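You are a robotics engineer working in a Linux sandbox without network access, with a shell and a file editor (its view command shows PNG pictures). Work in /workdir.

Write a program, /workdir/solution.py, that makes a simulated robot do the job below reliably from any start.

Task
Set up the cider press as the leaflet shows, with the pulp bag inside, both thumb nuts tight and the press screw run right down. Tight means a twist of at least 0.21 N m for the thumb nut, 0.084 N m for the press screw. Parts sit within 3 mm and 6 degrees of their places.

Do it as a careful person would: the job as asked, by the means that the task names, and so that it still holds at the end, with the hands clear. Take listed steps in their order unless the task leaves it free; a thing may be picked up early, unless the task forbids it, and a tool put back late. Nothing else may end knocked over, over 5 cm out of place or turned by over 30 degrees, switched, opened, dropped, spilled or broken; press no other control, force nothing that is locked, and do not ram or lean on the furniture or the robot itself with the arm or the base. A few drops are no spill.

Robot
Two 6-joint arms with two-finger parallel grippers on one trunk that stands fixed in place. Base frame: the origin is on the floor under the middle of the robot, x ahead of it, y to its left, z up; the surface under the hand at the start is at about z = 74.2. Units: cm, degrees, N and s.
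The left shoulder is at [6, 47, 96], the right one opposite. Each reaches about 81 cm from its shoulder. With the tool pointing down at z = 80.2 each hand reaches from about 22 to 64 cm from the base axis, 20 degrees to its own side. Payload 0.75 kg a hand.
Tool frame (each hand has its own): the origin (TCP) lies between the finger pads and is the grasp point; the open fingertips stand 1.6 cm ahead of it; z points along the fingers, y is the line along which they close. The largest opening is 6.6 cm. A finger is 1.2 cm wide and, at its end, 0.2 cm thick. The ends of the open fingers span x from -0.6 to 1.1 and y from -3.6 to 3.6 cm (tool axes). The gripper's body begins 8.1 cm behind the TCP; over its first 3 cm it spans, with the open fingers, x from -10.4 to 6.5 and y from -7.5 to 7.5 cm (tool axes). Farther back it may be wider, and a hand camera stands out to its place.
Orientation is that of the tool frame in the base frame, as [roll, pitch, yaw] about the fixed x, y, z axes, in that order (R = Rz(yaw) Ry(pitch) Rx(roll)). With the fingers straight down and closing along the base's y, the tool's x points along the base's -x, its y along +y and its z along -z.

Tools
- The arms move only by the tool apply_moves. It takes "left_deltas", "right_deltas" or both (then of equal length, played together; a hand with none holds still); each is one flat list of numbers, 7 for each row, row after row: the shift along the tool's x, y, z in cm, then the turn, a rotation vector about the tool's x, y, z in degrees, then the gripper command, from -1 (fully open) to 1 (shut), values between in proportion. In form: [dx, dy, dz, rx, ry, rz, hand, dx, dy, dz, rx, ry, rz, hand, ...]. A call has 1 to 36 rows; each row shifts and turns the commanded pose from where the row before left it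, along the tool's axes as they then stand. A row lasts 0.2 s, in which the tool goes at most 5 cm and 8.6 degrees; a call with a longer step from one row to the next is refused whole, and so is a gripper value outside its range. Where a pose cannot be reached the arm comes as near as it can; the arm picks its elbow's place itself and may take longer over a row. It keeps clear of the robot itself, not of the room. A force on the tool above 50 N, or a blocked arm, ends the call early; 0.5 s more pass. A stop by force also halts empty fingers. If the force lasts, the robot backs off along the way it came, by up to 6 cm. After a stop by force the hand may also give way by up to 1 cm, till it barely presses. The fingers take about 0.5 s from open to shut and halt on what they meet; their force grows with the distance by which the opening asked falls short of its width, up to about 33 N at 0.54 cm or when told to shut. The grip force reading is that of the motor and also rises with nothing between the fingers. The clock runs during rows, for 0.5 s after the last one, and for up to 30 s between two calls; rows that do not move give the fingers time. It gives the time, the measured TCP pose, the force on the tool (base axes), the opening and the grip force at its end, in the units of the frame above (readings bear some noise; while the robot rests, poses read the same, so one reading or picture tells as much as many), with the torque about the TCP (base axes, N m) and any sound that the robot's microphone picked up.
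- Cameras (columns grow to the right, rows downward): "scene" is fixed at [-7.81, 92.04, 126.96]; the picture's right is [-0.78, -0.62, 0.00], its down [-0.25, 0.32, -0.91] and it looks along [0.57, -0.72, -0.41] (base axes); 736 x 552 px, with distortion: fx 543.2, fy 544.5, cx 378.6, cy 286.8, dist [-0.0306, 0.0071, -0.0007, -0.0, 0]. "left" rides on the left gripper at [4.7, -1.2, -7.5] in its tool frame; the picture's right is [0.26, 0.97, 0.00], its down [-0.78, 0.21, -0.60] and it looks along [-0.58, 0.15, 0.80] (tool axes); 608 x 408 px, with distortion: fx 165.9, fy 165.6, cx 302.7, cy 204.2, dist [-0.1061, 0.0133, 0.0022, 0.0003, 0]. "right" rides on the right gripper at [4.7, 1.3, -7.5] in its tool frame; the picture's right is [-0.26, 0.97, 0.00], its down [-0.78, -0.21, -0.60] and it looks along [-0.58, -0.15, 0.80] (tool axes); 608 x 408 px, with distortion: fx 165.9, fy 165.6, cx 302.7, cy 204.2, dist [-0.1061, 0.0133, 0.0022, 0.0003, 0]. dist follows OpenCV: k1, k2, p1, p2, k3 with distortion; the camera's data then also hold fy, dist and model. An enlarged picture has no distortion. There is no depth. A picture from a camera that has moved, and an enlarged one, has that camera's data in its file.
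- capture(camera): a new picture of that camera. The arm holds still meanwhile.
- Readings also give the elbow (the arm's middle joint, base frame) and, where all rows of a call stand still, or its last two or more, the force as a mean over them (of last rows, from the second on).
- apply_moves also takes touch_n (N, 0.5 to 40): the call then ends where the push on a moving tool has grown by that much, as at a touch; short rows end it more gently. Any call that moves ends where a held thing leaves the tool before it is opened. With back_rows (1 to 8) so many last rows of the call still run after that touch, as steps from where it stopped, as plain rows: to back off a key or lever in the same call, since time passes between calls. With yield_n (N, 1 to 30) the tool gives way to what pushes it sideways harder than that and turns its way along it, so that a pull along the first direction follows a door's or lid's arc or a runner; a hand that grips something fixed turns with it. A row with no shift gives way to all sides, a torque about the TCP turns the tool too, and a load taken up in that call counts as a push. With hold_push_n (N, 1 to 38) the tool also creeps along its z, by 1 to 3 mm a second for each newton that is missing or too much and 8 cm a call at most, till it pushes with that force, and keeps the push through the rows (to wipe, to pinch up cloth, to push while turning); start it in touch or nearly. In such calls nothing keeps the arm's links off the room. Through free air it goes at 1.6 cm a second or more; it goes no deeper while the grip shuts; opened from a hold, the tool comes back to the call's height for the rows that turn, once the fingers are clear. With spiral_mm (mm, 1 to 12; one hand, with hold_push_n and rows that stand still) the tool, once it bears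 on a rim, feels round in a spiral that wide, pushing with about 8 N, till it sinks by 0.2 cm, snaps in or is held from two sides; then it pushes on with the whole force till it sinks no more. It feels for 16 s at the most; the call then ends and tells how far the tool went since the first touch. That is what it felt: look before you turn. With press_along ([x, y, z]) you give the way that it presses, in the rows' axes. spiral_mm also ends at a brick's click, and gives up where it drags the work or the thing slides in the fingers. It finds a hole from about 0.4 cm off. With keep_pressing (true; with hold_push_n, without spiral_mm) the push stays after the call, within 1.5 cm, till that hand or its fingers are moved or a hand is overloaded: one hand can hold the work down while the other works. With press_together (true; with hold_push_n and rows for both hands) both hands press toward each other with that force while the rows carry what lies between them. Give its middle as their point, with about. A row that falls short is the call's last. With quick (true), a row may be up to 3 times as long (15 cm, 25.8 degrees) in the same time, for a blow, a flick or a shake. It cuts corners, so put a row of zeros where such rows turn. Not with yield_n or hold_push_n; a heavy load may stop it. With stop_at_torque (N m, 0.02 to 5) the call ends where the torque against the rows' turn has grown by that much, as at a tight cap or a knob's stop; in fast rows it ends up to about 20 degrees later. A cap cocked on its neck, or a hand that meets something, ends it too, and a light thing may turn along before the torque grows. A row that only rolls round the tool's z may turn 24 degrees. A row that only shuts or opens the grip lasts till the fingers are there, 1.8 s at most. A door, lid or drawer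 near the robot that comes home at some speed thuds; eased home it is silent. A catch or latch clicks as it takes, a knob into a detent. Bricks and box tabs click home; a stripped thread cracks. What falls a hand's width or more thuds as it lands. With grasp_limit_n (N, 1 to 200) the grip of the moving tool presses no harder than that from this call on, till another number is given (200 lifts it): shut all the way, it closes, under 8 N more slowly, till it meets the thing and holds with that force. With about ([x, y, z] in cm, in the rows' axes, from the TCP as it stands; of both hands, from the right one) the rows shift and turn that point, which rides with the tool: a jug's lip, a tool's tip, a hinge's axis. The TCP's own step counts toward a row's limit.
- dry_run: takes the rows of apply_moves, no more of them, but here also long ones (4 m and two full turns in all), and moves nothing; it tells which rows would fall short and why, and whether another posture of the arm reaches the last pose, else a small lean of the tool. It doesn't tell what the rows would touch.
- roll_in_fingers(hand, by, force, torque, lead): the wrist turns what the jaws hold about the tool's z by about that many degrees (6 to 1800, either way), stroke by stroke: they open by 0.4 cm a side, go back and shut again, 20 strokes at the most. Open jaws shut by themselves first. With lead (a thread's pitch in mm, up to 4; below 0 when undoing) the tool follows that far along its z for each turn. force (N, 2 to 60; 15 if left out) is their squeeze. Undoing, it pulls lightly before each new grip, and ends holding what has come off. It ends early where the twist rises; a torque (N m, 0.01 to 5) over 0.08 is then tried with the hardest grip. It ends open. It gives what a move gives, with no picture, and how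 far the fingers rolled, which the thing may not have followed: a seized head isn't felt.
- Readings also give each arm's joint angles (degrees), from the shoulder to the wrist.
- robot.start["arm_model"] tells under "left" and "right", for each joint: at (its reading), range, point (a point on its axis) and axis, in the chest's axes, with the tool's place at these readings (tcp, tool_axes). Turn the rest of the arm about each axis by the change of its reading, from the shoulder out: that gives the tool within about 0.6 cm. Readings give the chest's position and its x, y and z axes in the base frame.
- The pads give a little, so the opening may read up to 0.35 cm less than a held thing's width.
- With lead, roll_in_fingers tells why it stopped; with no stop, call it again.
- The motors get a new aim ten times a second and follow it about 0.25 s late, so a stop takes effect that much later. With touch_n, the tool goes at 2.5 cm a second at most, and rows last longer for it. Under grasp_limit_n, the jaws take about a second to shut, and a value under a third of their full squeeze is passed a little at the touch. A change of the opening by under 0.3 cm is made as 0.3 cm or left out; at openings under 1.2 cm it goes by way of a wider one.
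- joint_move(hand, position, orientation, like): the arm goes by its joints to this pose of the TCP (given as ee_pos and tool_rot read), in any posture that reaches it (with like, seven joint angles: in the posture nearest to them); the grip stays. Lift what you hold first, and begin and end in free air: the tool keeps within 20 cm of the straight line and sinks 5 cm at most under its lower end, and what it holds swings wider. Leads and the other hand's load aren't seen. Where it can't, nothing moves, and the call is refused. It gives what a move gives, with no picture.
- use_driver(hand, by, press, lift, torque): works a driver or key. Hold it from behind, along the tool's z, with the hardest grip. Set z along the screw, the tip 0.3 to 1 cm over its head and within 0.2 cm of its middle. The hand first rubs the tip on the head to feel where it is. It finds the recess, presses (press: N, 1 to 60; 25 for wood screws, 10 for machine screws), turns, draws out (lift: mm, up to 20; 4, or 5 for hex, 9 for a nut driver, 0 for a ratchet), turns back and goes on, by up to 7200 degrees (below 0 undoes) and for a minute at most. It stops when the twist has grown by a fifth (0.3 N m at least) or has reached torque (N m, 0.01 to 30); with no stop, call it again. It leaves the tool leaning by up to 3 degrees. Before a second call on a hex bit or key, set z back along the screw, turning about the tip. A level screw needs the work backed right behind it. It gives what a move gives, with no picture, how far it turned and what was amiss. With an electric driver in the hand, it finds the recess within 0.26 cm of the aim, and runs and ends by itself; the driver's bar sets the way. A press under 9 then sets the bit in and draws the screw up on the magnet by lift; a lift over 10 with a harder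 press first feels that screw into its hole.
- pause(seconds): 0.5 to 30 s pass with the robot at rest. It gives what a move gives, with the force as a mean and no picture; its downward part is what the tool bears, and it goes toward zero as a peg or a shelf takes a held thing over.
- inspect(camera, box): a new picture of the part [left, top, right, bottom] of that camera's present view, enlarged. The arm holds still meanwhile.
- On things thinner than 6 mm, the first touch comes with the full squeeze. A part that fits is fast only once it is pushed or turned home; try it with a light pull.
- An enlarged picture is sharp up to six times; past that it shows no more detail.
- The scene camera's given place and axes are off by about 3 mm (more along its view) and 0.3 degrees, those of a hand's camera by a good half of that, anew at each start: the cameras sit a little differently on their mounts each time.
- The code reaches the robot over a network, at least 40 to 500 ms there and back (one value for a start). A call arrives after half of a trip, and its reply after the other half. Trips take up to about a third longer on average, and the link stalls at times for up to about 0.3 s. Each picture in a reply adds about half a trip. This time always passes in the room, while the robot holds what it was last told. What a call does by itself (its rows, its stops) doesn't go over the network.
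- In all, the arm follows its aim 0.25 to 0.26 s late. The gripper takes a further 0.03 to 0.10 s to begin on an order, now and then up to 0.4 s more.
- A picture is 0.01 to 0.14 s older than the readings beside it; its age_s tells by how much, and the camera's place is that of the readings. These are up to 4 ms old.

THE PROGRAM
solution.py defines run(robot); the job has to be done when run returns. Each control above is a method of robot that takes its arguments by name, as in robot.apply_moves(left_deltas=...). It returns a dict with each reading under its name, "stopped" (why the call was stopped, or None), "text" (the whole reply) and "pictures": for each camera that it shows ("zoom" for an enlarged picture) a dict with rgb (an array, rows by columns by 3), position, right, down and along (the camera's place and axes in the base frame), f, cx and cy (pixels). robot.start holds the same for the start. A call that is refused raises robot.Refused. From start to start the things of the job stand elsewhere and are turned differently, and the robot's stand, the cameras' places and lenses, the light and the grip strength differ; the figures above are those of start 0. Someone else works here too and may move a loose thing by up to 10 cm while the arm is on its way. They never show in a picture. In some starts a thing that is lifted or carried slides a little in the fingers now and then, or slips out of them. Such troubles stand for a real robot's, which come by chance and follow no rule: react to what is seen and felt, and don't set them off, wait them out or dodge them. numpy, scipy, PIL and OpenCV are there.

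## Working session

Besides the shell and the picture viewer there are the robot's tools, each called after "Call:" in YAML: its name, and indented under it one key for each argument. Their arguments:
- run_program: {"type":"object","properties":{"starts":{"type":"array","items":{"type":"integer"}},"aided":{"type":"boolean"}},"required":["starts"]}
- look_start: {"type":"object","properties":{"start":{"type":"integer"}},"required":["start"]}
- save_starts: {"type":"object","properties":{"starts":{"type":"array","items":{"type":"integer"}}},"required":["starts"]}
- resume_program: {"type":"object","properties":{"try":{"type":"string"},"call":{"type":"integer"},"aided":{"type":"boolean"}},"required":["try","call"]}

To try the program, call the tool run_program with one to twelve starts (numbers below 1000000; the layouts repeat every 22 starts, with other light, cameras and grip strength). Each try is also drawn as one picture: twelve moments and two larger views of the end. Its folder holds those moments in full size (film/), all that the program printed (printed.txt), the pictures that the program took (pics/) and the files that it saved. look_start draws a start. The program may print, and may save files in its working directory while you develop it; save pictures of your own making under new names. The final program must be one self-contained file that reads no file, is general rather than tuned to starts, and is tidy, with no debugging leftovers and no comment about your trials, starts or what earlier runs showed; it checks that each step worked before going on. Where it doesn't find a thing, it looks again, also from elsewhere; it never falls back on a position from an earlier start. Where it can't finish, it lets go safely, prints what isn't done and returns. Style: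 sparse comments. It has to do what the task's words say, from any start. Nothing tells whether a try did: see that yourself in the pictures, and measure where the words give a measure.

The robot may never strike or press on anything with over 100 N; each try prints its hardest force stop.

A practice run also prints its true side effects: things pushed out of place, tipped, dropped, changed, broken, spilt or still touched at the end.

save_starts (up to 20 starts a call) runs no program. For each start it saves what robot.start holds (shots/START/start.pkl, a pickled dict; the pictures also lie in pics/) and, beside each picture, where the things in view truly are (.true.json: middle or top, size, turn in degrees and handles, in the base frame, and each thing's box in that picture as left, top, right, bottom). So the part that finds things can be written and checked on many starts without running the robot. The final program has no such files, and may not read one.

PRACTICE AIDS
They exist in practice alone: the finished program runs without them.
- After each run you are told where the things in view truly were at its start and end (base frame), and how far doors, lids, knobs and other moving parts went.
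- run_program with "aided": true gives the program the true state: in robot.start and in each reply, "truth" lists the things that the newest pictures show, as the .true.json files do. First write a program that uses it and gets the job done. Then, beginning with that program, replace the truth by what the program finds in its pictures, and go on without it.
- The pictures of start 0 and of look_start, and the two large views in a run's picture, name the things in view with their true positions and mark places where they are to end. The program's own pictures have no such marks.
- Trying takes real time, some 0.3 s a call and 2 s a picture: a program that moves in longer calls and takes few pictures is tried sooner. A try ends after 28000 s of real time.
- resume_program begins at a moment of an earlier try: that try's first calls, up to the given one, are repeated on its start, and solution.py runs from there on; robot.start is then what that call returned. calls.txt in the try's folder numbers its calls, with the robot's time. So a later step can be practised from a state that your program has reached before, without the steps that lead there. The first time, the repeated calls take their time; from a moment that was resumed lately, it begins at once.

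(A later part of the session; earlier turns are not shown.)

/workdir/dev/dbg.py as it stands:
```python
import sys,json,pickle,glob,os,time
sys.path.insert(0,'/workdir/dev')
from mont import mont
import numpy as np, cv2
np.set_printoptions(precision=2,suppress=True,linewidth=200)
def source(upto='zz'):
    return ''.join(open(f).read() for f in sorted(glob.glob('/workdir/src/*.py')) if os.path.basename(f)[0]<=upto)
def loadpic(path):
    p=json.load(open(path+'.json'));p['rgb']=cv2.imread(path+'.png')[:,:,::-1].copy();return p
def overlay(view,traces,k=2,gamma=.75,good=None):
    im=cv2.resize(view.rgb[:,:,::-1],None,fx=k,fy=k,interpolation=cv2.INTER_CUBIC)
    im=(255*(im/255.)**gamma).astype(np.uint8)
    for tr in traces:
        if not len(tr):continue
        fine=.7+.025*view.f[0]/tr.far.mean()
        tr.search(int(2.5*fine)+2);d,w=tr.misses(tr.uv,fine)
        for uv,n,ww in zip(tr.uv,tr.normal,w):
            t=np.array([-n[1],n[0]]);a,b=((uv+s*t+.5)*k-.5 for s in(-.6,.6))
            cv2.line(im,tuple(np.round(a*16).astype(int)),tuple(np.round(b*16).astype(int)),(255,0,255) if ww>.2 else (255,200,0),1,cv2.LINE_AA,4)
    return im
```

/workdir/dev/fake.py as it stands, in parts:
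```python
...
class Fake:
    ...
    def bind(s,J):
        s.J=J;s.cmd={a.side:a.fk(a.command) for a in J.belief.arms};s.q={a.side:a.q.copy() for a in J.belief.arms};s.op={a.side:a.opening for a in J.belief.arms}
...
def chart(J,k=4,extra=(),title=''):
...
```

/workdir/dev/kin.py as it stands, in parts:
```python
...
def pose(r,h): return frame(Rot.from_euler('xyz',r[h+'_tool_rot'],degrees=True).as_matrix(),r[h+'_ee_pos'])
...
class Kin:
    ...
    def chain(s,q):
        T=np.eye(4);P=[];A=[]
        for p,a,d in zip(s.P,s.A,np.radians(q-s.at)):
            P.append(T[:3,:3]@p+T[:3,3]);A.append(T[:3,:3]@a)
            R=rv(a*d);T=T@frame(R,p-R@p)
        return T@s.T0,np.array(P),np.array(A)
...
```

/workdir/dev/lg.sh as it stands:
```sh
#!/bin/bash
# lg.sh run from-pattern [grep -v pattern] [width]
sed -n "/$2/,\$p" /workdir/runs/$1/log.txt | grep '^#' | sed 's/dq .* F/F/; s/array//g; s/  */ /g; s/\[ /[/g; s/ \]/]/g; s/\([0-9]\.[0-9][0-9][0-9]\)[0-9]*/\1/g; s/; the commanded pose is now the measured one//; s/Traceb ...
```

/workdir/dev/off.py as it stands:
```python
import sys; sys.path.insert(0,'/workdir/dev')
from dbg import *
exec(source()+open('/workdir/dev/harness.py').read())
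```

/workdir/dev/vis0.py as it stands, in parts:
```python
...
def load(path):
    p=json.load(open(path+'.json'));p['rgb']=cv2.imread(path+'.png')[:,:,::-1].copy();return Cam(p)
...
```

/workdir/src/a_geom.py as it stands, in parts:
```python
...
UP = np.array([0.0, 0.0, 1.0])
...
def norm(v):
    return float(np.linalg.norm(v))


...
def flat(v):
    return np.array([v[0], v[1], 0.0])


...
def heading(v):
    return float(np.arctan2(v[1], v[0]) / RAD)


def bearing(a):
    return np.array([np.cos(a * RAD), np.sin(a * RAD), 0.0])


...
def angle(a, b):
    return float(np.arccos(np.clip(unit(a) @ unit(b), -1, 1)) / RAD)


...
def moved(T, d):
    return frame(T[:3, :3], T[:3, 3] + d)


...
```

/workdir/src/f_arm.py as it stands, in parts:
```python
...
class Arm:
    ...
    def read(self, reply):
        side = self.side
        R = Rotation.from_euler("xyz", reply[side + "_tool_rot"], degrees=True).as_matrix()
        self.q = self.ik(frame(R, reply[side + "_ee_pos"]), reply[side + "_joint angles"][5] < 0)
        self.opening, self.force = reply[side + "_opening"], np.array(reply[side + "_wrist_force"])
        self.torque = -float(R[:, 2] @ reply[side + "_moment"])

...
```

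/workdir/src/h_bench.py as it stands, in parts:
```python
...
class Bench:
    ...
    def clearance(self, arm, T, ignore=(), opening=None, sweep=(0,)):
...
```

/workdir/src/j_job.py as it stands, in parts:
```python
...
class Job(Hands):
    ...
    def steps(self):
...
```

View /workdir/tmp/a.png

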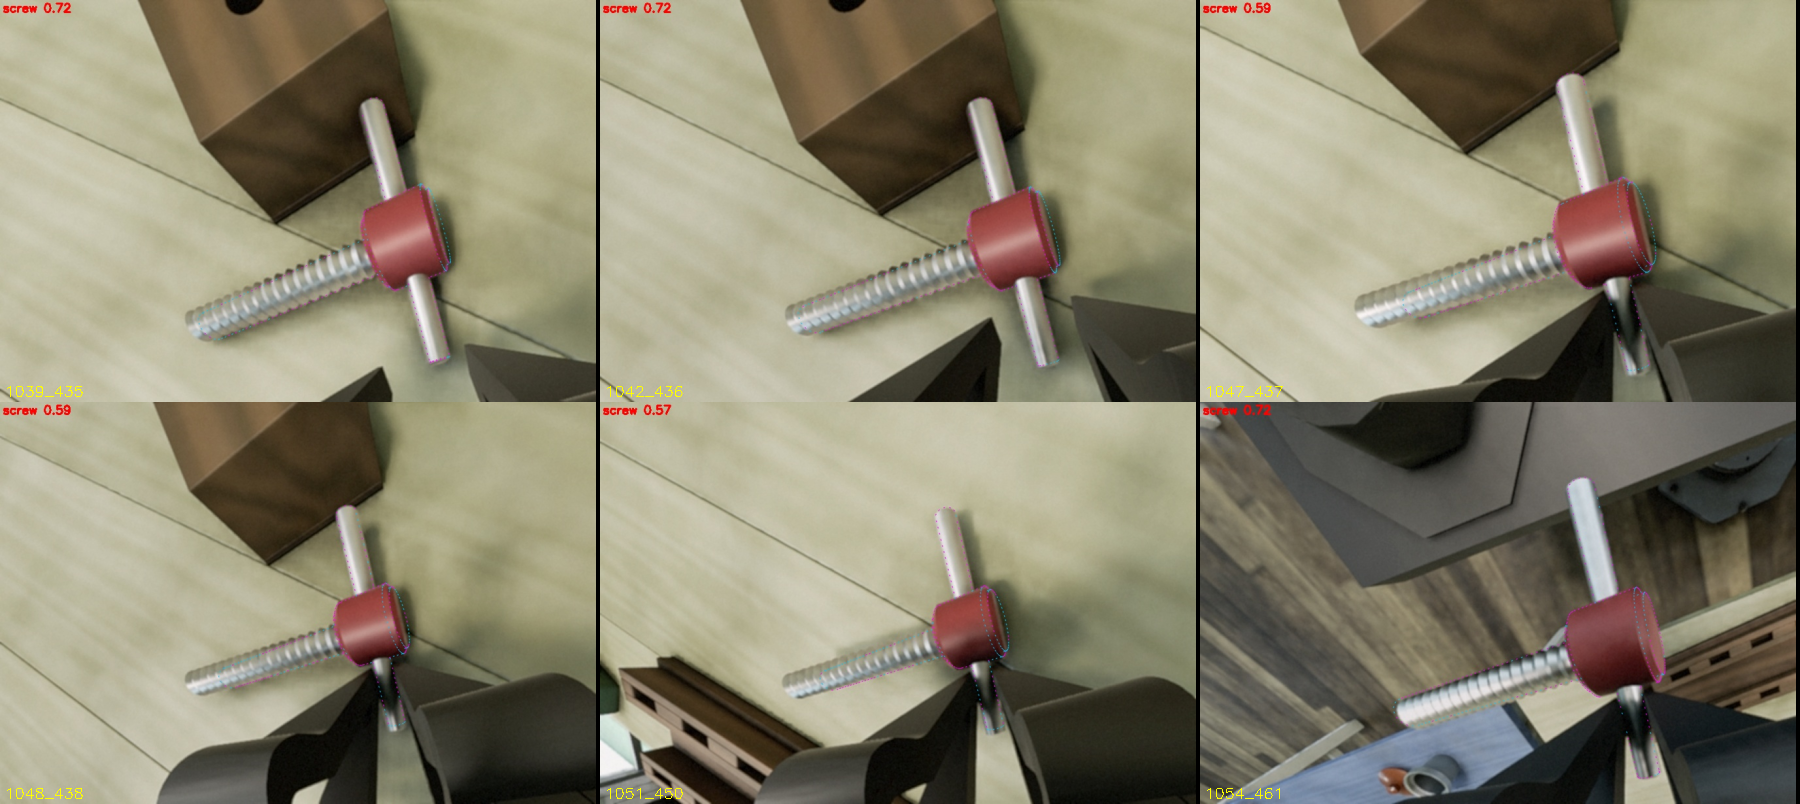

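```bash
cd /workdir && export OMP_NUM_THREADS=1 OPENBLAS_NUM_THREADS=1 && python3 - <<'EOF'
import pickle,numpy as np
np.set_printoptions(precision=2,suppress=True,linewidth=200)
f=open('runs/026_start74/moves.pkl','rb');M=[]
while 1:
    try:M.append(pickle.load(f))
    except EOFError:break
for i,m in enumerate(M):
    e=m['q']-m['path'][-1]
    if m['free'] and abs(e[1])>1.3: 
        for k in (i-1,i):
            m=M[k];print(k,m['side'],'q0',m['q0'][:3],'c0-q0',(m['c0']-m['q0'])[:3],'dq',(m['path'][-1]-m['q0'])[:3],'err',(m['q']-m['path'][-1])[:5],'play',m['play'][:3],m['F'])
EOF
dev/lg.sh 026_start74 'STAGE hoop' 'trial\|score' 200 | head -64 | tail -52
```

```text
17 right q0 [40.06 45.39 31.58] c0-q0 [ 0.21 -0.09  0.31] dq [ 11.23 -19.8   39.52] err [-0.07  0.26  0.27  0.07 -0.01] play [0.19 0.76 0.45] [3.1 4.7 0.7]
18 right q0 [51.15 25.86 71.32] c0-q0 [ 0.25 -1.22  0.55] dq [-21.35 -49.98  38.75] err [-0.83 -1.72  1.    0.66 -0.84] play [0.19 0.76 0.45] [2.5 1.3 0.6]
33 left q0 [-42.82  36.02  74.42] c0-q0 [-0.19  0.16  0.3 ] dq [ -8.38  12.33 -33.82] err [ 0.13  0.46 -0.04  0.77  0.19] play [0.19 0.78 0.45] [-3.2  4.9 -0.2]
34 left q0 [-51.09  48.83  40.51] c0-q0 [-0.17  0.32 -0.35] dq [ 21.79 -72.66  69.45] err [ 1.01 -1.71  1.12 -0.63 -0.78] play [0.19 0.78 0.45] [ 1.2 -1.2  1.7]
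35 right q0 [ 29.62 -24.08 109.55] c0-q0 [ 0.15 -1.21 -0.34] dq [  2.04  24.03 -14.87] err [ 0.35  1.04 -0.36  0.17  0.05] play [0.19 0.76 0.45] [-1.7 -1.4 -1.5]
36 right q0 [32.    1.07 94.18] c0-q0 [ 0.11  0.22 -0.27] dq [-15.68  46.88 -49.55] err [-0.17  1.32 -2.59  0.4   1.45] play [0.19 0.76 0.45] [-2.4 -1.5  0.9]
39 right q0 [23.39 40.24 55.06] c0-q0 [0.15 0.45 0.38] dq [-4.96  2.81 -8.2 ] err [-0.03 -0.52  0.41  0.1  -0.5 ] play [0.18 0.77 0.47] [-5.5 -2.1 -1. ]
40 right q0 [18.41 42.6  47.11] c0-q0 [-0.18  0.39 -0.26] dq [ 11.43 -66.64  62.29] err [ 0.44 -1.46  0.44 -0.4  -0.12] play [0.18 0.77 0.47] [1.7 0.9 1.4]
449 left q0 [-17.66  47.19  52.73] c0-q0 [0.23 0.35 0.4 ] dq [0.05 0.35 0.36] err [-0.   -0.16  0.08 -0.06 -0.13] play [0.2  0.79 0.43] [0.8 0.2 1.5]
450 left q0 [-17.56  47.37  53.21] c0-q0 [0.15 0.41 0.4 ] dq [ 0.02 -1.38 -4.17] err [-0.03  1.34  0.66  0.32 -0.18] play [0.2  0.8  0.44] [  1.8  -1.1 -10.2]
450 left q0 [-17.56  47.37  53.21] c0-q0 [0.15 0.41 0.4 ] dq [ 0.02 -1.38 -4.17] err [-0.03  1.34  0.66  0.32 -0.18] play [0.2  0.8  0.44] [  1.8  -1.1 -10.2]
451 left q0 [-17.58  47.33  49.71] c0-q0 [ 0.22 -1.78 -0.54] dq [-29.36 -28.22  19.11] err [ 29.35  28.28 -16.3    0.13  -4.79] play [0.2  0.8  0.44] [-1.6  0.2 -6.9]
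451 left q0 [-17.58  47.33  49.71] c0-q0 [ 0.22 -1.78 -0.54] dq [-29.36 -28.22  19.11] err [ 29.35  28.28 -16.3    0.13  -4.79] play [0.2  0.8  0.44] [-1.6  0.2 -6.9]
452 left q0 [-17.56  47.42  52.47] c0-q0 [-0.01 -0.48  0.1 ] dq [-0.86 -6.57  8.99] err [ 0.31  1.9  -0.05  0.11  0.04] play [0.2  0.8  0.44] [ 6.6 -1.5 -7.8]
452 left q0 [-17.56  47.42  52.47] c0-q0 [-0.01 -0.48  0.1 ] dq [-0.86 -6.57  8.99] err [ 0.31  1.9  -0.05  0.11  0.04] play [0.2  0.8  0.44] [ 6.6 -1.5 -7.8]
453 left q0 [-18.12  42.64  61.64] c0-q0 [-0.31 -1.45  0.26] dq [-0.13 -2.5   1.72] err [ 0.16  1.36  0.36  0.35 -0.17] play [0.2  0.8  0.44] [ 9.1 -2.3 -4. ]
463 left q0 [-17.87  40.05  66.59] c0-q0 [ 0.21 -1.3  -0.5 ] dq [-0.    0.31  0.17] err [ 0.1  -0.28 -0.16 -0.24  0.2 ] play [0.2  0.8  0.42] [10.2 -2.6 -4.5]
464 left q0 [-17.83  37.19  66.71] c0-q0 [0.17 3.52 0.53] dq [ 0.17 -1.73 -4.72] err [-0.09 -4.69 -0.27  0.03  0.13] play [0.2  0.79 0.41] [ 1.6 -0.7 -1.6]
466 left q0 [-45.49   5.9   72.07] c0-q0 [-0.15 -1.13  0.27] dq [ 26.68  32.85 -12.54] err [ 0.13  0.53 -0.43 -0.35  0.24] play [0.2  0.79 0.41] [-3.   0.6 -0.8]
467 left q0 [-18.63  39.27  59.09] c0-q0 [ 0.16  0.34 -0.36] dq [-10.3  -62.85  50.18] err [-0.02 -1.42  0.48  0.28 -0.05] play [0.2  0.79 0.41] [ 1.3 -0.9  1.6]
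477 left q0 [-24.96  31.69  80.76] c0-q0 [-0.2   0.33  0.49] dq [-0.02  0.44  0.48] err [ 0.03 -0.07 -0.01 -0.03  0.04] play [0.2  0.78 0.42] [0.2 1.5 3.5]
478 left q0 [-25.3   31.89  81.27] c0-q0 [ 0.   -0.45  0.05] dq [ 0.02 -2.46 -2.88] err [0.08 1.51 0.41 0.15 0.07] play [0.2  0.78 0.42] [ 2.1 -0.6 -9.6]
651 left q0 [-32.58   9.54  95.55] c0-q0 [-0.06 -1.28 -0.24] dq [  3.69 -33.12  13.77] err [-0.14 -0.76  0.28  0.02 -0.38] play [0.18 0.73 0.38] [ 1.6 -0.7  0.7]
652 right q0 [ 29.28 -24.84 109.66] c0-q0 [ 0.02 -1.15  0.11] dq [-24.34  78.92 -46.34] err [ 0.1   1.61 -1.2  -1.03  0.86] play [0.16 0.74 0.31] [-3.3 -0.3  0.9]
656 right q0 [ 6.75 64.18 49.33] c0-q0 [ 0.12  0.33 -0.32] dq [ 0.12  1.63 -2.49] err [-0.03  0.02 -0.01  0.12 -0.02] play [0.16 0.74 0.31] [-4.7 -1.   1.6]
657 right q0 [ 6.84 66.27 45.93] c0-q0 [ 0.17 -0.16  0.65] dq [-0.86 -7.14  7.47] err [-0.03  3.29 -0.77 -0.13  0.41] play [0.16 0.76 0.32] [12.8  1.2 -6.1]
657 right q0 [ 6.84 66.27 45.93] c0-q0 [ 0.17 -0.16  0.65] dq [-0.86 -7.14  7.47] err [-0.03  3.29 -0.77 -0.13  0.41] play [0.16 0.76 0.32] [12.8  1.2 -6.1]
658 right q0 [ 5.95 62.45 52.65] c0-q0 [-0.15 -1.91  0.4 ] dq [ -2.83 -19.51  29.13] err [-0.01  2.38 -0.01  0.53 -0.16] play [0.16 0.76 0.32] [13.8  1.2 -8.2]
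658 right q0 [ 5.95 62.45 52.65] c0-q0 [-0.15 -1.91  0.4 ] dq [ -2.83 -19.51  29.13] err [-0.01  2.38 -0.01  0.53 -0.16] play [0.16 0.76 0.32] [13.8  1.2 -8.2]
659 right q0 [ 3.13 45.31 81.86] c0-q0 [-0.18 -1.2   0.28] dq [ 3.19 -3.63  0.63] err [-3.18  3.62 -0.6  10.36  5.02] play [0.16 0.76 0.32] [ 0.2  1.2 -3.1]
#676 t1313 mv l 10 [58.32 29.33 88.51] err [-0.32 0.2 -1.64] F [2. -1. -10.] 
#676 t1313 goal bag -6.449
#677 t1316 ! apply_moves stopped in row 7 (left hand): the arm was blocked
#677 t1316 mv l 54 [56.28 30.01 87.14] err [19.95 16.97 -16.49] F [-2. 0. -7.] stopped in row 7 (left hand): the arm was blocked
#677 t1316 MISHAP Trouble('the left arm was stopped') mount:2224>lower:1763>travel:1311 best -0.1; start [58. 29. 89.] nut 5.6/2.8 room 22 [-18. 47. 53. -2. 86. -3.]; end [36. 13. 104.] hoop 2.3/2.3 r
#678 t1316 ob 380 l f383 bag 0.88 [0.05 -0.04 -0.09 -0.13 -0.49 -1.09] TE[-0.68 -0.17 0.41] tilt 7/7
#678 t1316 goal bag -0.033
#679 t1320 mv l 9 [55.92 29.42 86.88] err [-0.14 0.41 -1.74] F [7. -2. -8.] 
#680 t1320 ob 381 l f382 bag 0.82 [-0.2 0.14 0.01 0.71 0.91 -0.65] TE[-0.63 -0.1 0.42] tilt 3/3
#681 t1323 mv l 6 [55.86 29.39 86.87] err [-0.21 0.37 -1.44] F [9. -2. -4.] 
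#682 t1325 mv l 5 [55.67 28.64 86.86] err [-0.4 -0.38 -0.85] F [6. -2. -10.] 
#682 t1325 close_in [0.63 0.38 0.85] [-0.03 -1.04 0.68]
#683 t1327 mv l 6 [56.16 28.95 87.23] err [0.09 -0.07 -0.48] F [7. -2. -11.] 
#683 t1327 close_in [-0.04 0.08 0.48] [0.05 -0.23 0.19]
#684 t1327 ob 382 l f377 bag 0.77 [-0.19 0.25 -0.04 1.29 0.84 -0.63] TE[-0.64 -0.11 0.43] tilt 2/2
#685 t1330 mv l 5 [55.99 29.1 86.77] err [-0.1 0.05 -0.89] F [12. -4. -2.] 
#686 t1332 mv l 5 [55.89 29.16 86.78] err [-0.19 0.11 -0.28] F [10. -3. -3.] 
#686 t1332 close_in [0.32 -0.12 0.28] [-0.07 -0.59 -0.33]
#687 t1334 mv l 4 [56.23 29.03 86.88] err [0.15 -0.02 -0.18] F [11. -3. -12.] 
#687 t1334 close_in [-0.2 0.05 0.18] [0.12 0.26 0.4]
#688 t1335 mv l 3 [55.95 29.08 86.79] err [-0.14 0.03 -0.27] F [13. -4. -10.] 
#688 t1335 close_in [0.19 -0.09 0.27] [-0.3 -0.24 -0.03]
#689 t1337 mv l 3 [55.95 29.05 86.93] err [-0.13 -0. -0.13] F [9. -3. -12.] 
#689 t1337 close_in [0.25 0.01 0.12] [0.04 -0.53 0.16]
#690 t1339 mv l 3 [56.13 29.12 86.76] err [0.05 0.07 -0.3] F [13. -5. -3.] 
#690 t1339 close_in [-0.1 -0.09 0.3] [-0.1 0.23 -0.2]
#691 t1341 mv l 4 [56.02 29.12 86.78] err [-0.06 0.06 -0.28] F [11. -4. -12.] 
#691 t1341 close_in [0.07 -0.1 0.28] [-0.16 -0.08 0.18]
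#692 t1343 mv l 5 [56.14 29.04 86.75] err [0.06 -0.01 0.34] F [10. -3. -4.] 
#692 t1343 lower bag 0 0.089 0 [-0.06 0.01 0. 0.3 0.15 -0.28] [10.2 -2.6 -4.5]
#692 t1343 seated bag 0.089 [-0.06 0.01 0. 0.3 0.15 -0.28] [10.2 -2.6 -4.5]
#694 t1346 mv l 6 [56.59 28.84 97.96] err [0.06 -0.12 4.56] F [2. -1. -2.] 
#695 t1346 ob 383 l f440 bag 0.77 [-0.03 -0.09 0.15 0.14 -0.34 -0.01] TE[-0.73 -0.03 0.47] tilt 0/0
#696 t1350 mv l 11 [35.45 15.78 112.15] err [-0.19 0.14 0.45] F [4. -2. 1.] 
#697 t1350 ob 384 l f316 base 0.82 [-0.09 0.12 0.01 0.01 0.03 0.08] TE[-0.66 0.01 0.13] tilt 0/0
#697 t1350 fetch bag left -0.029 False
#698 t1355 mv l 12 [55.89 28.83 91.29] err [0.05 -0.02 -0.27] F [-3. 1. -1.] 
#699 t1355 ob 385 l f436 bag 0.17 [0. 0. 0. 0. 0. 0.] TE[5.77 3.17 0.47] tilt 0/0
#699 t1355 MISHAP Trouble('the bag is not where it was') mount:2222>fetch:1983>pick:1691>sight:1670 
#700 t1360 mv l 13 [25.67 35.29 108.64] err [-0.33 0.29 0.32] F [1. -1. 2.] 
#701 t1363 mv l 10 [35.86 15.5 111.05] err [0.29 -0.25 -0.64] F [-2. 2. -2.] 
#702 t1363 ob 386 l f310 base 0.82 [0.03 0. 0.01 0. 0.01 -0.02] TE[-0.62 0. 0.14] tilt 0/0
#703 t1366 mv l 11 [57.72 29.79 101.12] err [0.21 0.12 -0.09] F [-5. 2. -2.] 
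#705 t1371 mv l 13 [51.52 20.51 99.7] err [-0.26 -0.32 0.14] F [4. -4. 1.] 
#707 t1376 mv l 15 [45.48 34.06 98.39] err [-0.18 0.08 -0.1] F [1. 0. 1.] 
#709 t1380 mv l 13 [60.36 38.77 98.85] err [0.15 0.14 -0.04] F [-6. -0. -2.] 
#710 t1380 guesses [0.64, 0.62, 0.62, 0.59, 0.56, 0.37, 0.37]
#710 t1380 search bag 2.512 [49.55 25.65 79.84] [-0.01 0. 1.]
#710 t1380 found bag TE[-0.58 -0.07 0.43] tilt 0/0
#710 t1380 fetch bag left -0.017 False
#711 t1395 mv l 11 [49.52 25.42 91.38] err [-0.03 -0.19 -0.13] F [4. -2. -0.] 
#712 t1395 ob 387 l f434 bag 0.75 [-0.06 -0.02 0.02 -0.02 -0.15 -0.] TE[-0.7 -0.08 0.43] tilt 0/0
```

```bash
cd /workdir && export OMP_NUM_THREADS=1 OPENBLAS_NUM_THREADS=1 && cat > tmp/g.py <<'EOF'
import sys; sys.path.insert(0,'/workdir/dev')
from off import *
import glob
J=load('runs/026_start74/cp_0034_cal.pkl'); a=J.left; print(a.links)
def tau(q):
    T,p,h=a.chain(q); u=bearing(q[0]); r=lambda x:(x-a.shoulder)@u
    return 0.0981*(0.8*r(p[2])*0.7+0.75*r((p[2]+p[3])/2)+0.9*r(p[3]*0.6+0.4*T[:3,3]))
for d in sorted(glob.glob(sys.argv[1])):
    f=open(d+'/moves.pkl','rb');M=[]
    while 1:
        try:M.append(pickle.load(f))
        except EOFError:break
    o=[]
    for i,m in enumerate(M):
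        e=m['q']-m['path'][-1]
        if m['free'] and m['way'][1]<0 and (m['path'][-1]-m['q0'])[1]<-1.5 and tau(m['q'])>float(sys.argv[2]): o.append('%d%s %.1f:%.1f'%(i,m['side'][0],tau(m['q']),e[1]))
    print(d[5:],' '.join(o))
EOF
python3 tmp/g.py 'runs/026_start74' 6.6;python3 tmp/g.py 'runs/02[156]_start*' 8.2
```

```text
(30.58556031855555, 29.999348326255355, 19.972866594457592)
026_start74 15r 9.4:-0.1 17r 8.2:0.3 37r 9.3:0.3 48l 8.8:0.3 60l 8.6:0.5 79l 9.4:0.6 86l 7.1:-0.2 133l 6.6:-0.5 165l 8.7:0.5 173r 7.4:-0.0 174r 6.9:0.1 196l 8.5:0.3 224l 7.8:-0.1 232r 7.2:-0.0 233r 6.9:0.2 249l 6.9:-0.2 285r 7.2:-0.0 286r 6.9:0.0 344r 7.3:0.1 345r 6.9:0.0 361l 6.9:-0.2 370r 6.9:-0.1 394r 7.5:0.0 395r 6.8:-0.1 412l 8.4:0.3 419l 8.6:0.6 423l 7.1:0.2 427l 7.0:-0.7 443l 8.0:0.0 452l 9.0:1.9 453l 8.9:1.4 456l 8.9:1.2 464l 8.3:-4.7 473l 7.9:0.1 478l 8.0:1.5 479l 7.1:0.3 492l 7.2:-0.8 516l 7.2:-0.3 517l 6.6:-0.2 536l 7.0:-0.4 601l 7.6:0.2 657r 10.1:3.3 658r 8.7:2.4 683r 6.9:-0.1
(30.58556031855555, 29.999348326255355, 19.972866594457592)
021_start0 6l 9.2:0.6 7l 8.6:-0.3 12r 8.7:-0.2 16r 9.3:0.2 17r 8.6:0.1 32l 9.3:1.0 33l 8.5:-0.1 46l 8.7:0.4 66l 8.6:0.5 109l 8.5:-0.3 124l 8.7:0.4 125l 8.4:-0.0 225l 9.1:-0.0 291l 8.5:0.2 531l 10.3:0.5 690l 9.3:0.3 732r 8.6:0.3 768l 8.8:0.3 775l 9.1:0.4 783l 8.3:-0.4 792l 9.3:1.2 833l 8.4:0.6 876l 9.2:0.3 937r 10.0:0.5
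021_start1 15r 9.4:-0.1 16r 8.8:0.2 85l 9.0:0.5 92l 8.5:0.3 186l 9.2:0.6 197l 8.8:0.6 210l 8.6:0.0 216l 8.6:0.4 274l 8.8:0.4 278l 8.8:-0.1
021_start11 7l 8.4:-0.2 15r 9.1:-0.1 16r 8.6:-0.2 46l 8.9:0.1 60l 9.7:0.4 575l 9.3:1.3 648l 8.7:0.2 652l 8.6:0.2 735r 10.1:1.8
021_start3 6l 9.0:-0.2 16r 8.8:0.6 48l 8.9:0.3 63l 9.3:0.3 106l 9.3:0.7 114l 8.6:-0.1 238l 8.4:0.1 245l 8.3:0.1 393l 10.4:0.5 400r 9.0:0.4 678l 8.3:0.4 905r 9.5:1.0
021_start4 46l 8.3:0.2 73l 10.0:0.9 85l 8.3:0.1 133l 8.6:0.4 134l 8.3:-0.2 314l 8.7:0.2 458l 10.1:0.1
021_start5 32l 9.1:0.2 72l 9.6:0.5 74l 8.2:0.6 370l 9.0:0.1 404l 8.3:0.3 607l 8.7:0.8 694l 8.6:-0.7 786l 8.4:0.3 794l 9.0:0.0
021_start6 7l 8.5:-0.1 16r 8.5:-0.1 58l 9.3:0.5 131l 9.1:0.4 209l 8.5:0.2 223l 8.6:0.2 227l 8.5:-0.4
021_start9 7l 8.7:-0.1 16r 8.2:0.0 34l 8.7:0.4 64l 9.5:0.2 197l 9.0:-0.4 248l 8.2:0.5 265l 8.3:-0.0 519l 8.5:0.3 560l 8.8:0.1 578l 8.9:0.2 585l 8.4:0.3 601l 9.3:1.6 604l 8.8:1.3 688l 9.0:0.2 758r 10.4:1.1
025_start44 7l 8.6:-0.1 12r 8.6:0.1 17r 8.5:0.2 31l 8.5:-0.2 46l 8.7:0.3 63l 8.6:0.0 105l 8.6:-0.2 153l 9.1:-0.0 197l 9.0:0.1 231l 8.5:0.2 332l 9.9:0.3 406l 9.2:0.4 422l 9.9:-0.4 438l 9.1:0.6 483l 8.6:0.7 668r 9.7:0.4 678r 9.2:-0.2
025_start46 15r 9.4:0.2 67l 9.2:0.3
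025_start47 6l 9.0:-0.1 16r 8.7:-0.3 45l 8.9:0.6 59l 9.4:0.7 242l 8.6:0.0 247l 8.6:0.2 256l 8.5:0.0 524l 8.2:0.6 586l 10.1:0.0 593r 8.7:1.0 629l 9.1:-0.2 708r 9.6:1.0
025_start49 58l 9.7:1.1 137l 9.0:0.2 168l 8.7:-0.2 411l 8.7:0.2 429r 9.7:0.3 577l 9.1:-0.1
025_start51 7l 8.4:-0.1 33l 8.3:0.4 46l 8.8:0.1 60l 9.5:0.3 143l 8.4:0.1 442l 8.9:-0.2 454l 9.0:0.2 462l 8.4:-0.3 470l 9.0:0.0 477l 8.4:-0.2 508l 8.4:0.1 984r 9.0:1.4 1086l 8.2:0.7
025_start53 7l 8.7:-0.4 16r 8.2:0.3 57l 9.5:0.7 236l 8.5:0.0 264l 9.0:0.1 296l 9.2:-0.2 322l 9.2:-0.3 328l 9.1:0.2 338l 9.2:-0.4 366l 8.6:0.1 469l 8.4:0.6 513l 8.9:-0.1 522l 8.9:-0.2 529l 8.3:0.2 530l 8.2:0.5 681r 10.4:1.0 693r 9.6:0.2 695r 9.5:-0.1 708r 8.3:-0.1
025_start54 7l 8.5:-0.1 14r 8.8:0.4 16r 8.8:0.1 65l 8.9:0.6 171l 8.4:0.1
025_start55 7l 8.4:-0.1 16r 8.6:-0.5 48l 8.9:0.3 64l 9.7:0.3 136l 8.6:0.3 437l 8.4:0.2
026_start66 6l 9.1:0.4 7l 8.6:-0.5 17r 8.6:-0.3 37r 8.3:-0.0 45l 8.6:0.4 61l 8.6:0.1 104l 8.7:0.4 152l 9.1:-0.4 185l 9.0:0.2 214l 8.4:-0.0 316l 10.2:-0.4 322l 9.9:0.1 376l 9.2:0.2 395l 10.0:1.6 415l 9.1:0.5 451l 8.7:0.7 467l 8.6:0.6 501l 8.8:0.2 599r 9.7:0.5 611r 9.2:-0.1 618r 9.2:0.6
026_start67 15r 9.4:0.2 16r 8.8:-0.6 39r 9.4:-0.3 65l 9.0:0.8 77l 9.0:0.4 154l 9.3:0.4 183l 9.1:0.4 208l 8.6:0.0 373l 8.4:0.2 427l 8.5:0.7 428l 8.4:0.5 487l 9.0:0.1 580r 9.5:0.6 581r 9.1:-0.0
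026_start68 15r 9.3:-0.0 151l 8.7:0.1 178l 8.8:-0.0 203l 8.6:0.3 626l 8.8:-0.1 674r 9.5:1.0
026_start69 16r 8.7:0.1 38r 9.4:0.3 47l 8.9:0.5 60l 9.3:0.5 100l 10.3:0.5 204l 8.6:0.1 607r 9.8:0.5
026_start74 15r 9.4:-0.1 37r 9.3:0.3 48l 8.8:0.3 60l 8.6:0.5 79l 9.4:0.6 165l 8.7:0.5 196l 8.5:0.3 412l 8.4:0.3 419l 8.6:0.6 452l 9.0:1.9 453l 8.9:1.4 456l 8.9:1.2 464l 8.3:-4.7 657r 10.1:3.3 658r 8.7:2.4
026_start75 7l 8.7:0.1 16r 8.2:-0.3 64l 9.5:0.4 131l 8.3:0.1 159r 9.3:0.0 215l 9.0:0.1 246l 8.2:0.1 415l 8.3:0.5 429l 8.2:0.0 449l 8.3:0.4 450l 8.3:0.6 464l 8.2:-0.8 478l 8.2:0.1 496l 8.3:0.0
026_start76 6l 9.0:-0.2 7l 8.6:-0.0 14r 8.8:0.1 16r 8.8:-0.3 37r 8.8:0.2 39r 8.8:0.6 41r 9.0:-0.4 68l 8.9:0.3 181l 8.8:-0.1 206l 8.5:-0.2 430l 8.5:0.1 658r 9.3:1.3
026_start77 7l 8.4:-0.1 15r 9.1:-0.1 16r 8.6:0.0 44l 9.0:0.4 59l 9.7:0.8 136l 8.5:0.3 381l 8.4:0.3 517l 8.8:0.0 624r 8.5:0.6 625r 8.3:0.4 723l 10.1:0.3 733l 10.0:0.0 744r 9.0:0.7 837l 10.0:-0.3 855r 8.8:0.1
```

```bash
cd /workdir && export OMP_NUM_THREADS=1 OPENBLAS_NUM_THREADS=1 && cat dev/fake.py | head -70; for r in runs/026_*; do grep -A3 "grip bag" $r/log.txt | grep " mv " | head -3 | sed 's/dq.*qerr/q/; s/  */ /g' | cut -c1-140; echo; done
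```

```text
"""Kinematic stand-in for the robot: catches planning faults offline."""
exec(open('/workdir/dev/off.py').read())
import types
class Fake:
    is_robot=True
    def __init__(s):s.t=0;s.n=0;s.worst=(9,'')
    def bind(s,J):
        s.J=J;s.cmd={a.side:a.fk(a.command) for a in J.belief.arms};s.q={a.side:a.q.copy() for a in J.belief.arms};s.op={a.side:a.opening for a in J.belief.arms}
    def reply(s):
        r=dict(stopped=None,text='',time=s.t);Rec.t=s.t;Rec.n=s.n
        for a in s.J.belief.arms:
            T=a.fk(s.q[a.side]);r[a.side+'_ee_pos']=T[:3,3];r[a.side+'_joint angles']=np.insert(s.q[a.side],2,0);r[a.side+'_tool_rot']=Rotation.from_matrix(T[:3,:3]).as_euler('xyz',degrees=True)
            r[a.side+'_opening']=s.op[a.side];r[a.side+'_wrist_force']=[0,0,0];r[a.side+'_moment']=[0,0,0]
        return r
    def apply_moves(s,**k):
        s.n+=1;s.t+=.8
        for a in s.J.belief.arms:
            rows=np.reshape(k.get(a.side+'_deltas',[]),(-1,7));assert len(rows)<=36
            for r in rows:
                assert norm(r[:3])<=5 and (norm(r[3:6])<=8.6 or norm(r[3:5])==0 and abs(r[5])<=24),r
                s.t+=.2;s.cmd[a.side]=s.cmd[a.side]@frame(turn(r[3:6]),r[:3]);c=min((a.ik(s.cmd[a.side],f) for f in (0,1)),key=lambda c:norm(c-s.q[a.side]))-a.SAG
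                s.q[a.side]=np.clip(s.q[a.side],c-a.PLAY,c+a.PLAY)
                assert a.room(c)>-13,('joint limit',a.side,c)
                if r[6]<1:s.op[a.side]=3.3*(1-r[6])
                elif not a.load():
                    f=sys._getframe(1)
                    while f and 'width' not in f.f_locals:f=f.f_back
                    s.op[a.side]=f.f_locals['width']*s.J.scale-.2 if f else 1.33
        return s.reply()
    def roll_in_fingers(s,**k):
        s.n+=1;s.t+=10;r=s.reply();r['text']='twist reached';return r
    def joint_move(s,hand,position,orientation,like):
        a=getattr(s.J,hand);s.n+=1;s.t+=2;s.flips=getattr(s,'flips',0)+1
        s.cmd[hand]=frame(Rotation.from_euler('xyz',orientation,degrees=True).as_matrix(),position);s.q[hand]=a.ik(s.cmd[hand],like[5]<0)-a.SAG;return s.reply()
    def pause(s,**k):return s.reply()
def picture(arm,points=None,margin=0):arm.robot.t+=.3;arm.robot.n+=1;return arm.wide
Arm.picture=picture
Belief.observe=lambda s,arm,view,parts,needed=.4:dict.fromkeys(parts,.9)
Arm.follow=_fol
Sight.__init__=lambda *a:None;Sight.likeness=lambda *a:.6
LOG=[]
def log(*a):
    LOG.append(a)
    if a[0]=='tight way':print(Rec.stage,sys._getframe(2).f_code.co_name,why2(sys._getframe(1).f_locals))
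def kit(n):
    f=[x for x in sorted(glob.glob(f'/workdir/runs/*_start{n}/cp_*_kit.pkl')) if '021_start1/' not in x]
    if not f:return None
    F=Fake();J=load(f[-1],F);J.__class__=Job;F.bind(J)
    if not hasattr(J,'back'):J.chart_table(J.top)
    for p in J.belief.parts:p.heavy=p.name=='bag'
    for a in J.belief.arms:a.senses=np.ones(6)
    if not hasattr(J,'failures'):
        J.failures,J.friction,J.surveys=dict.fromkeys(J.staves,0),.03,1
        for p in J.belief.parts:
            p.two_ended=p.name in('stave','nut');p.solids=globals()[p.name+'_solids']();p.points=cloud(p.solids)
            if p.name in('stave','screw'):p.period=180
            if p.name=='stave':p.level=STAVE_LENGTH
    return J,F
def chart(J,k=4,extra=(),title=''):
    im=cv2.resize(np.dstack([J.top*70+150]*3).astype(np.uint8),None,fx=k,fy=k,interpolation=cv2.INTER_NEAREST)
    px=lambda P:np.int32((np.asarray(P)[...,1::-1]+[70.5,.5])*k)
    col=dict(base=(0,90,0),rack=(0,50,100),stave=(0,150,220),hoop=(120,120,120),bag=(0,200,200),plate=(60,140,0),beam=(0,0,220),nut=(0,120,255),screw=(200,0,200),holder=(0,0,90))
    for p in J.belief.parts:
        if p.known:
            for s in p.solids:cv2.fillConvexPoly(im,cv2.convexHull(px(at(p.pose(),at(s.T,s.points)*J.scale))),col[p.name])
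    for T in extra:
        for s in J.base.solids[2:6:3]:cv2.polylines(im,[cv2.convexHull(px(at(T,at(s.T,s.points)*J.scale)))],True,(255,0,0),1)
    for a in J.belief.arms:cv2.circle(im,tuple(px(a.shoulder).tolist()),51*k,(255,120,0),1)
    im=np.ascontiguousarray(im[10*k:85*k,15*k:145*k][::-1,::-1]);cv2.putText(im,title,(5,20),0,.7,(0,0,0),2);return im
#653 t1182 mv l 10 [64.8 31.34 88.22] err [-0.45 0.03 -1.32] q [-0.14 0.66 1. 0.08 -0.51 0.28] F [ 0. -0. -6.] 
#655 t1194 mv l 47 [ 44.63 20.47 101.81] err [-0.37 -0.11 0.06] q [-0.59 -0.44 0.6 0.63 0.07 -0.76] F [ 0. -0. -2.] 

#636 t1109 mv l 18 [55.72 38.48 84.95] err [-0.29 -0.4 -0.75] q [-0.43 0.7 0.27 -0.19 -0.16 0.01] F [ 5. -2. -6.] 
#637 t1112 mv l 10 [55.59 39.22 87.9 ] err [-0.14 0.74 -0.55] q [0.75 0.54 0.16 0.15 0.28 0.3 ] F [ 2. -1. -10.] 

#684 t1119 mv l 10 [38.74 36.78 88.79] err [-0.4 0.03 -0.56] q [-0.05 0.68 0.32 -0.21 0.31 0.36] F [ 0. -1. -8.] 
#686 t1130 mv l 40 [ 42.76 18.32 101.45] err [-0.02 -0.14 -0.44] q [-0.26 0.82 -0.44 0.25 0.47 -0.21] F [ 4. -2. -6.] 

#636 t1118 mv l 14 [49.74 22.85 87.2 ] err [-0.17 0.02 -0.46] q [-0.01 0.44 0.27 -0.49 0.07 0.73] F [ 2. -0. -5.] 
#637 t1121 mv l 10 [49.75 22.92 90.69] err [ 0.01 0.07 -0.01] q [ 0.15 0.05 -0.1 0.33 0.26 -0.2 ] F [ 1. -0. -5.] 

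#676 t1313 mv l 10 [58.32 29.33 88.51] err [-0.32 0.2 -1.64] q [-0.03 1.34 0.66 0.32 -0.18 -0.2 ] F [ 2. -1. -10.] 
#719 t1408 mv l 10 [48.96 25.66 88.73] err [-0.32 0.29 -1.47] q [ 0.08 1.51 0.41 0.15 0.07 -0.28] F [ 2. -1. -10.] 
#721 t1419 mv l 46 [ 36.17 12.96 103.42] err [-0.16 -0.14 -0.33] q [-0.49 0.27 0.23 0.51 -0.1 -0.43] F [ 4. -4. -6.] 

#669 t1289 mv l 11 [51.54 26.87 84.85] err [-0.3 -0.1 -0.76] q [-0.18 0.43 0.79 -0.14 -0.82 0.02] F [ 5. -2. -5.] 
#670 t1292 mv l 10 [51.39 27.15 87.87] err [-0.14 0.28 -0.49] q [ 0.27 0.62 -0.1 -0.11 0.61 0.13] F [ 3. -0. -8.] 

#691 t1373 mv l 18 [49.51 27.69 86.38] err [-0.21 -0.07 -0.33] q [-0.19 0.21 0.32 -0.26 -0.19 0.47] F [ 3. -1. -5.] 
#692 t1376 mv l 11 [50.4 28.76 90.01] err [-0.11 0.09 0.12] q [ 0.16 -0.27 0.14 0.29 0.28 -0.56] F [-0. 1. -5.] 

#661 t1118 mv l 11 [51.11 27.45 85.93] err [-0.17 0.1 -0.81] q [ 0.05 0.85 0.16 -0.07 -0.12 -0.08] F [ 5. -3. -6.] 
#662 t1121 mv l 10 [50.92 27.51 88.92] err [-0.19 0.06 -0.51] q [ 0.08 0.61 -0.02 -0.26 0.4 0.03] F [ 1. -0. -10.] 
```

```bash
cd /workdir && export OMP_NUM_THREADS=1 OPENBLAS_NUM_THREADS=1 && cat > tmp/g2.py <<'EOF'
exec(open('/workdir/dev/fake.py').read())
ims=[]
def draw_in(self, arm):
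    T, home = moved(arm.pose(), 0.8 * UP), flat(arm.shoulder - arm.pose()[:3, 3])
    print('home',norm(home),'clear here',self.clearance(arm,T),'tilt',angle(T[:3,2],-UP),'back',self.back)
    print([round(self.clearance(arm,T,sweep=np.linspace(0,k*bearing(heading(home)+a),6)[1:]),1) for a in (0,-30,30) for k in (3,6)])
    ims.append(chart(self,4)); raise KeyError
Job.draw_in=draw_in
for n in (66,74):
    F=Fake();J=load(glob.glob(f'runs/026_start{n}/cp_*_hoop.pkl')[0],F);J.__class__=Job;F.bind(J)
    _,f,*a=list(J.steps())[14]
    try:f(*a)
    except KeyError:pass
cv2.imwrite('tmp/a.png',np.hstack(ims))
EOF
python3 tmp/g2.py
```

```text
Traceback (most recent call last):
  File "/workdir/tmp/g2.py", line 14, in <module>
    cv2.imwrite('tmp/a.png',np.hstack(ims))
                            ~~~~~~~~~^^^^^
ValueError: need at least one array to concatenate
```

View /workdir/tmp/a.png

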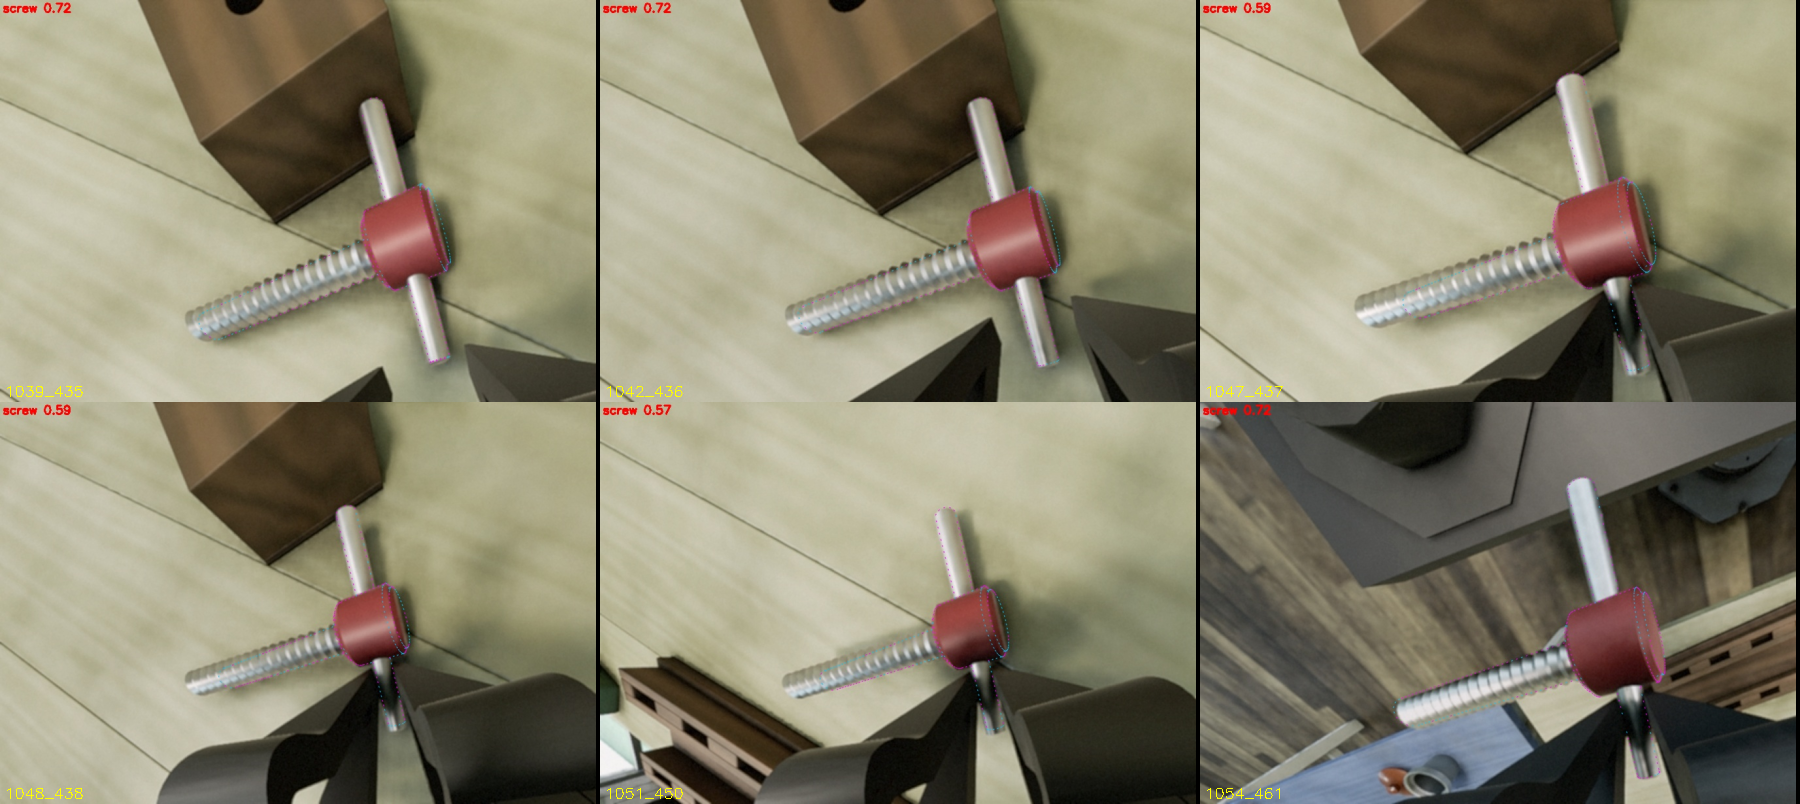

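```bash
cd /workdir && dev/lg.sh 026_start77 'STAGE nut1' ' mv \|close_in\|trial\|score' 170 | awk '/ ob /{k=$1; if(k==last) next; last=k} {print}' | sed 's/ base 0.*beam/ beam/' | sed -n '1,42p'
```

```text
#980 t1718 STAGE nut1 True cpu 160
#980 t1718 fetch screw right -2.156 False
#983 t1729 ob 417 r f522 screw 0.68 [-0.01 0.15 -0.05 1.48 -0.61 0.12]
#986 t1732 ob 418 r f499 screw 0.73 [-0. 0.04 0. 0. 0.07 0.03]
#989 t1736 grip screw 0.76 0.795
#995 t1752 ob 419 l f490 screw 0.83 [0.16 -0.15 0.13 -0.32 1.02 0.02]
#998 t1756 ob 420 l f428 screw 0.78 [0.01 -0.01 -0.01 0.15 -0.48 0.1]
#1001 t1760 grip screw 2.66 2.665
#1007 t1774 goal screw -1.616
#1009 t1781 ob 421 l f377 screw 0.76 [-0.02 -0.02 0. 0.8 -0.02 -0.75] beam 0.82 [-0.06 -0.05 -0.1
#1012 t1784 ob 422 l f377 screw 0.77 [-0. 0. -0.01 0.31 -0.45 -0.14] beam 0.86 [0.01 0.01 -0.03 0.
#1018 t1792 lower screw 0 0.359 0.6 [0.03 0.05 0. 0.49 0.35 -0.1] [1.1 -1.3 4.4]
#1022 t1799 rim 0.361 [1.6 -2. 3.6]
#1024 t1800 ob 423 l f361 screw 0.87 [0.02 -0. 0.01 1.28 -0.79 0.03] beam 0.96 [-0.06 0.01 -0.01
#1027 t1804 ob 424 l f373 screw 0.88 [0.01 -0. 0.01 -0.06 -0. 0.21] beam 0.97 [-0.01 0.03 -0.03 0.
#1031 t1810 lower screw 1 0.134 0.6 [0.06 -0.09 0. 0.29 0.5 0.06] [-0.7 1.6 13.2]
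#1033 t1812 ob 425 l f373 screw 0.92 [0.03 -0.02 -0.02 -0.57 -0.44 1.36] beam 0.97 [-0.01 -0.01 
#1036 t1815 ob 426 l f371 screw 0.92 [0. 0. -0. -0.25 0.08 0.13] beam 0.95 [-0.03 0.04 -0.01 0.13
#1043 t1825 lower screw 2 0.136 0.6 [-0.05 -0.02 -0. -0.04 0.07 0.23] [-3.2 2.7 11.8]
#1045 t1827 ob 427 l f371 screw 0.82 [0.01 0.01 0.03 -0.4 -0.99 -1.1] beam 0.89 [0.05 0. -0.03 -0.0
#1048 t1830 ob 428 l f373 screw 0.84 [-0. -0. 0. -0.17 0.03 -0.4] beam 0.84 [-0.05 0.01 0. 0.06 0.1
#1051 t1836 lower screw 3 0.239 0.6 [0.02 -0.06 0. 0.45 0.26 0.14] [0.6 0.3 11.9]
#1053 t1838 ob 429 l f375 screw 0.81 [0.01 -0.01 -0.05 -0.34 -0.84 -0.77] beam 0.86 [-0.01 0.03 
#1056 t1841 ob 430 l f378 screw 0.82 [-0.01 0. -0.02 -0.07 -0.02 -0.43] beam 0.80 [-0.04 0.03 -0
#1061 t1848 lower screw 4 0.221 0.6 [0.01 -0.05 0. 0.5 0.57 0.05] [2. -1. 4.5]
#1063 t1850 ob 431 l f380 screw 0.76 [-0.01 0.01 -0.06 -0.2 0.49 -0.46] beam 0.82 [-0.02 0.03 -0.0
#1066 t1853 ob 432 l f382 screw 0.78 [-0. 0.01 -0.02 -0. 0.03 -0.03] base 1.00 [-0. 0.03 -0.02 0.04 0.01 -0.04] TE[0.09 -0.14 0.33] tilt 0/0 beam 0.82 [0. 0.01 -0.02 0.05
#1069 t1857 lower screw 5 0.233 0.6 [0.06 -0.03 0. 0.6 0.4 -0.18] [1.4 -2. 4.1]
#1071 t1859 ob 433 l f384 screw 0.79 [-0. 0. -0.03 -0.14 0.06 0.39] beam 0.72 [-0.04 0. -0.01 0.
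#1074 t1862 ob 434 l f384 screw 0.76 [-0. 0. -0. 0.16 0.01 -0.13] beam 0.80 [-0.03 0.02 -0.03 0.1
#1077 t1867 lower screw 6 0.276 0.6 [-0.04 0.11 -0. -0.03 0.64 -0.04] [-0.5 1. 4.2]
#1079 t1869 ob 435 l f384 screw 0.81 [-0.01 0.04 -0.03 -0.17 -0.15 0.71] beam 0.75 [0.07 -0.09 0
#1082 t1872 ob 436 l f384 screw 0.79 [-0.01 0.01 -0.02 0.06 -0.07 0.48] beam 0.74 [0.01 0.02 -0.02 0
#1090 t1883 lower screw 7 0.227 0.6 [-0. -0.05 -0. 0.25 0.21 0.02] [-1.9 1.4 12.]
#1092 t1884 ob 437 l f384 screw 0.77 [-0. 0.01 -0.02 -0.29 -0.64 0.77] base 1.00 [-0.03 0.06 -0.05 0.06 0.07 0.09] TE[0.05 -0.14 0.29] tilt 0/0 beam 0.83 [-0.01 0.04 -0.0
#1095 t1888 ob 438 l f368 screw 0.80 [-0.01 0.01 -0.02 -0.2 0.53 0.04] beam 0.78 [-0.01 -0. 0.01 0.0
#1098 t1893 lower screw 8 0.460 0.6 [0.25 -0.15 -0. 0.93 0.48 0.2] [2.4 -1.8 5.7]
#1100 t1895 ob 439 l f386 screw 0.77 [-0. 0. 0.01 0.28 0.94 0.23] base 1.00 [-0.02 0.02 -0.02 0.01 0.03 -0.06] TE[0.04 -0.14 0.28] tilt 0/0 beam 0.77 [-0.02 0.02 -0.02 0.
#1103 t1898 ob 440 l f385 screw 0.80 [0. -0.01 0.01 0.02 0.09 -0.15] beam 0.79 [0. 0.03 -0.01 0.0
#1109 t1906 lower screw 9 0.509 0.6 [0.12 0.3 -0. 0.61 0.68 0.11] [0.4 -0.7 14.8]
#1111 t1908 ob 441 l f384 screw 0.76 [-0. 0.01 0.02 1.29 1.33 -0.42] beam 0.73 [-0.05 0.01 -0.01 
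#1111 t1908 MISHAP Trouble('the screw does not go in') run_down:2289>lower:1791 
```

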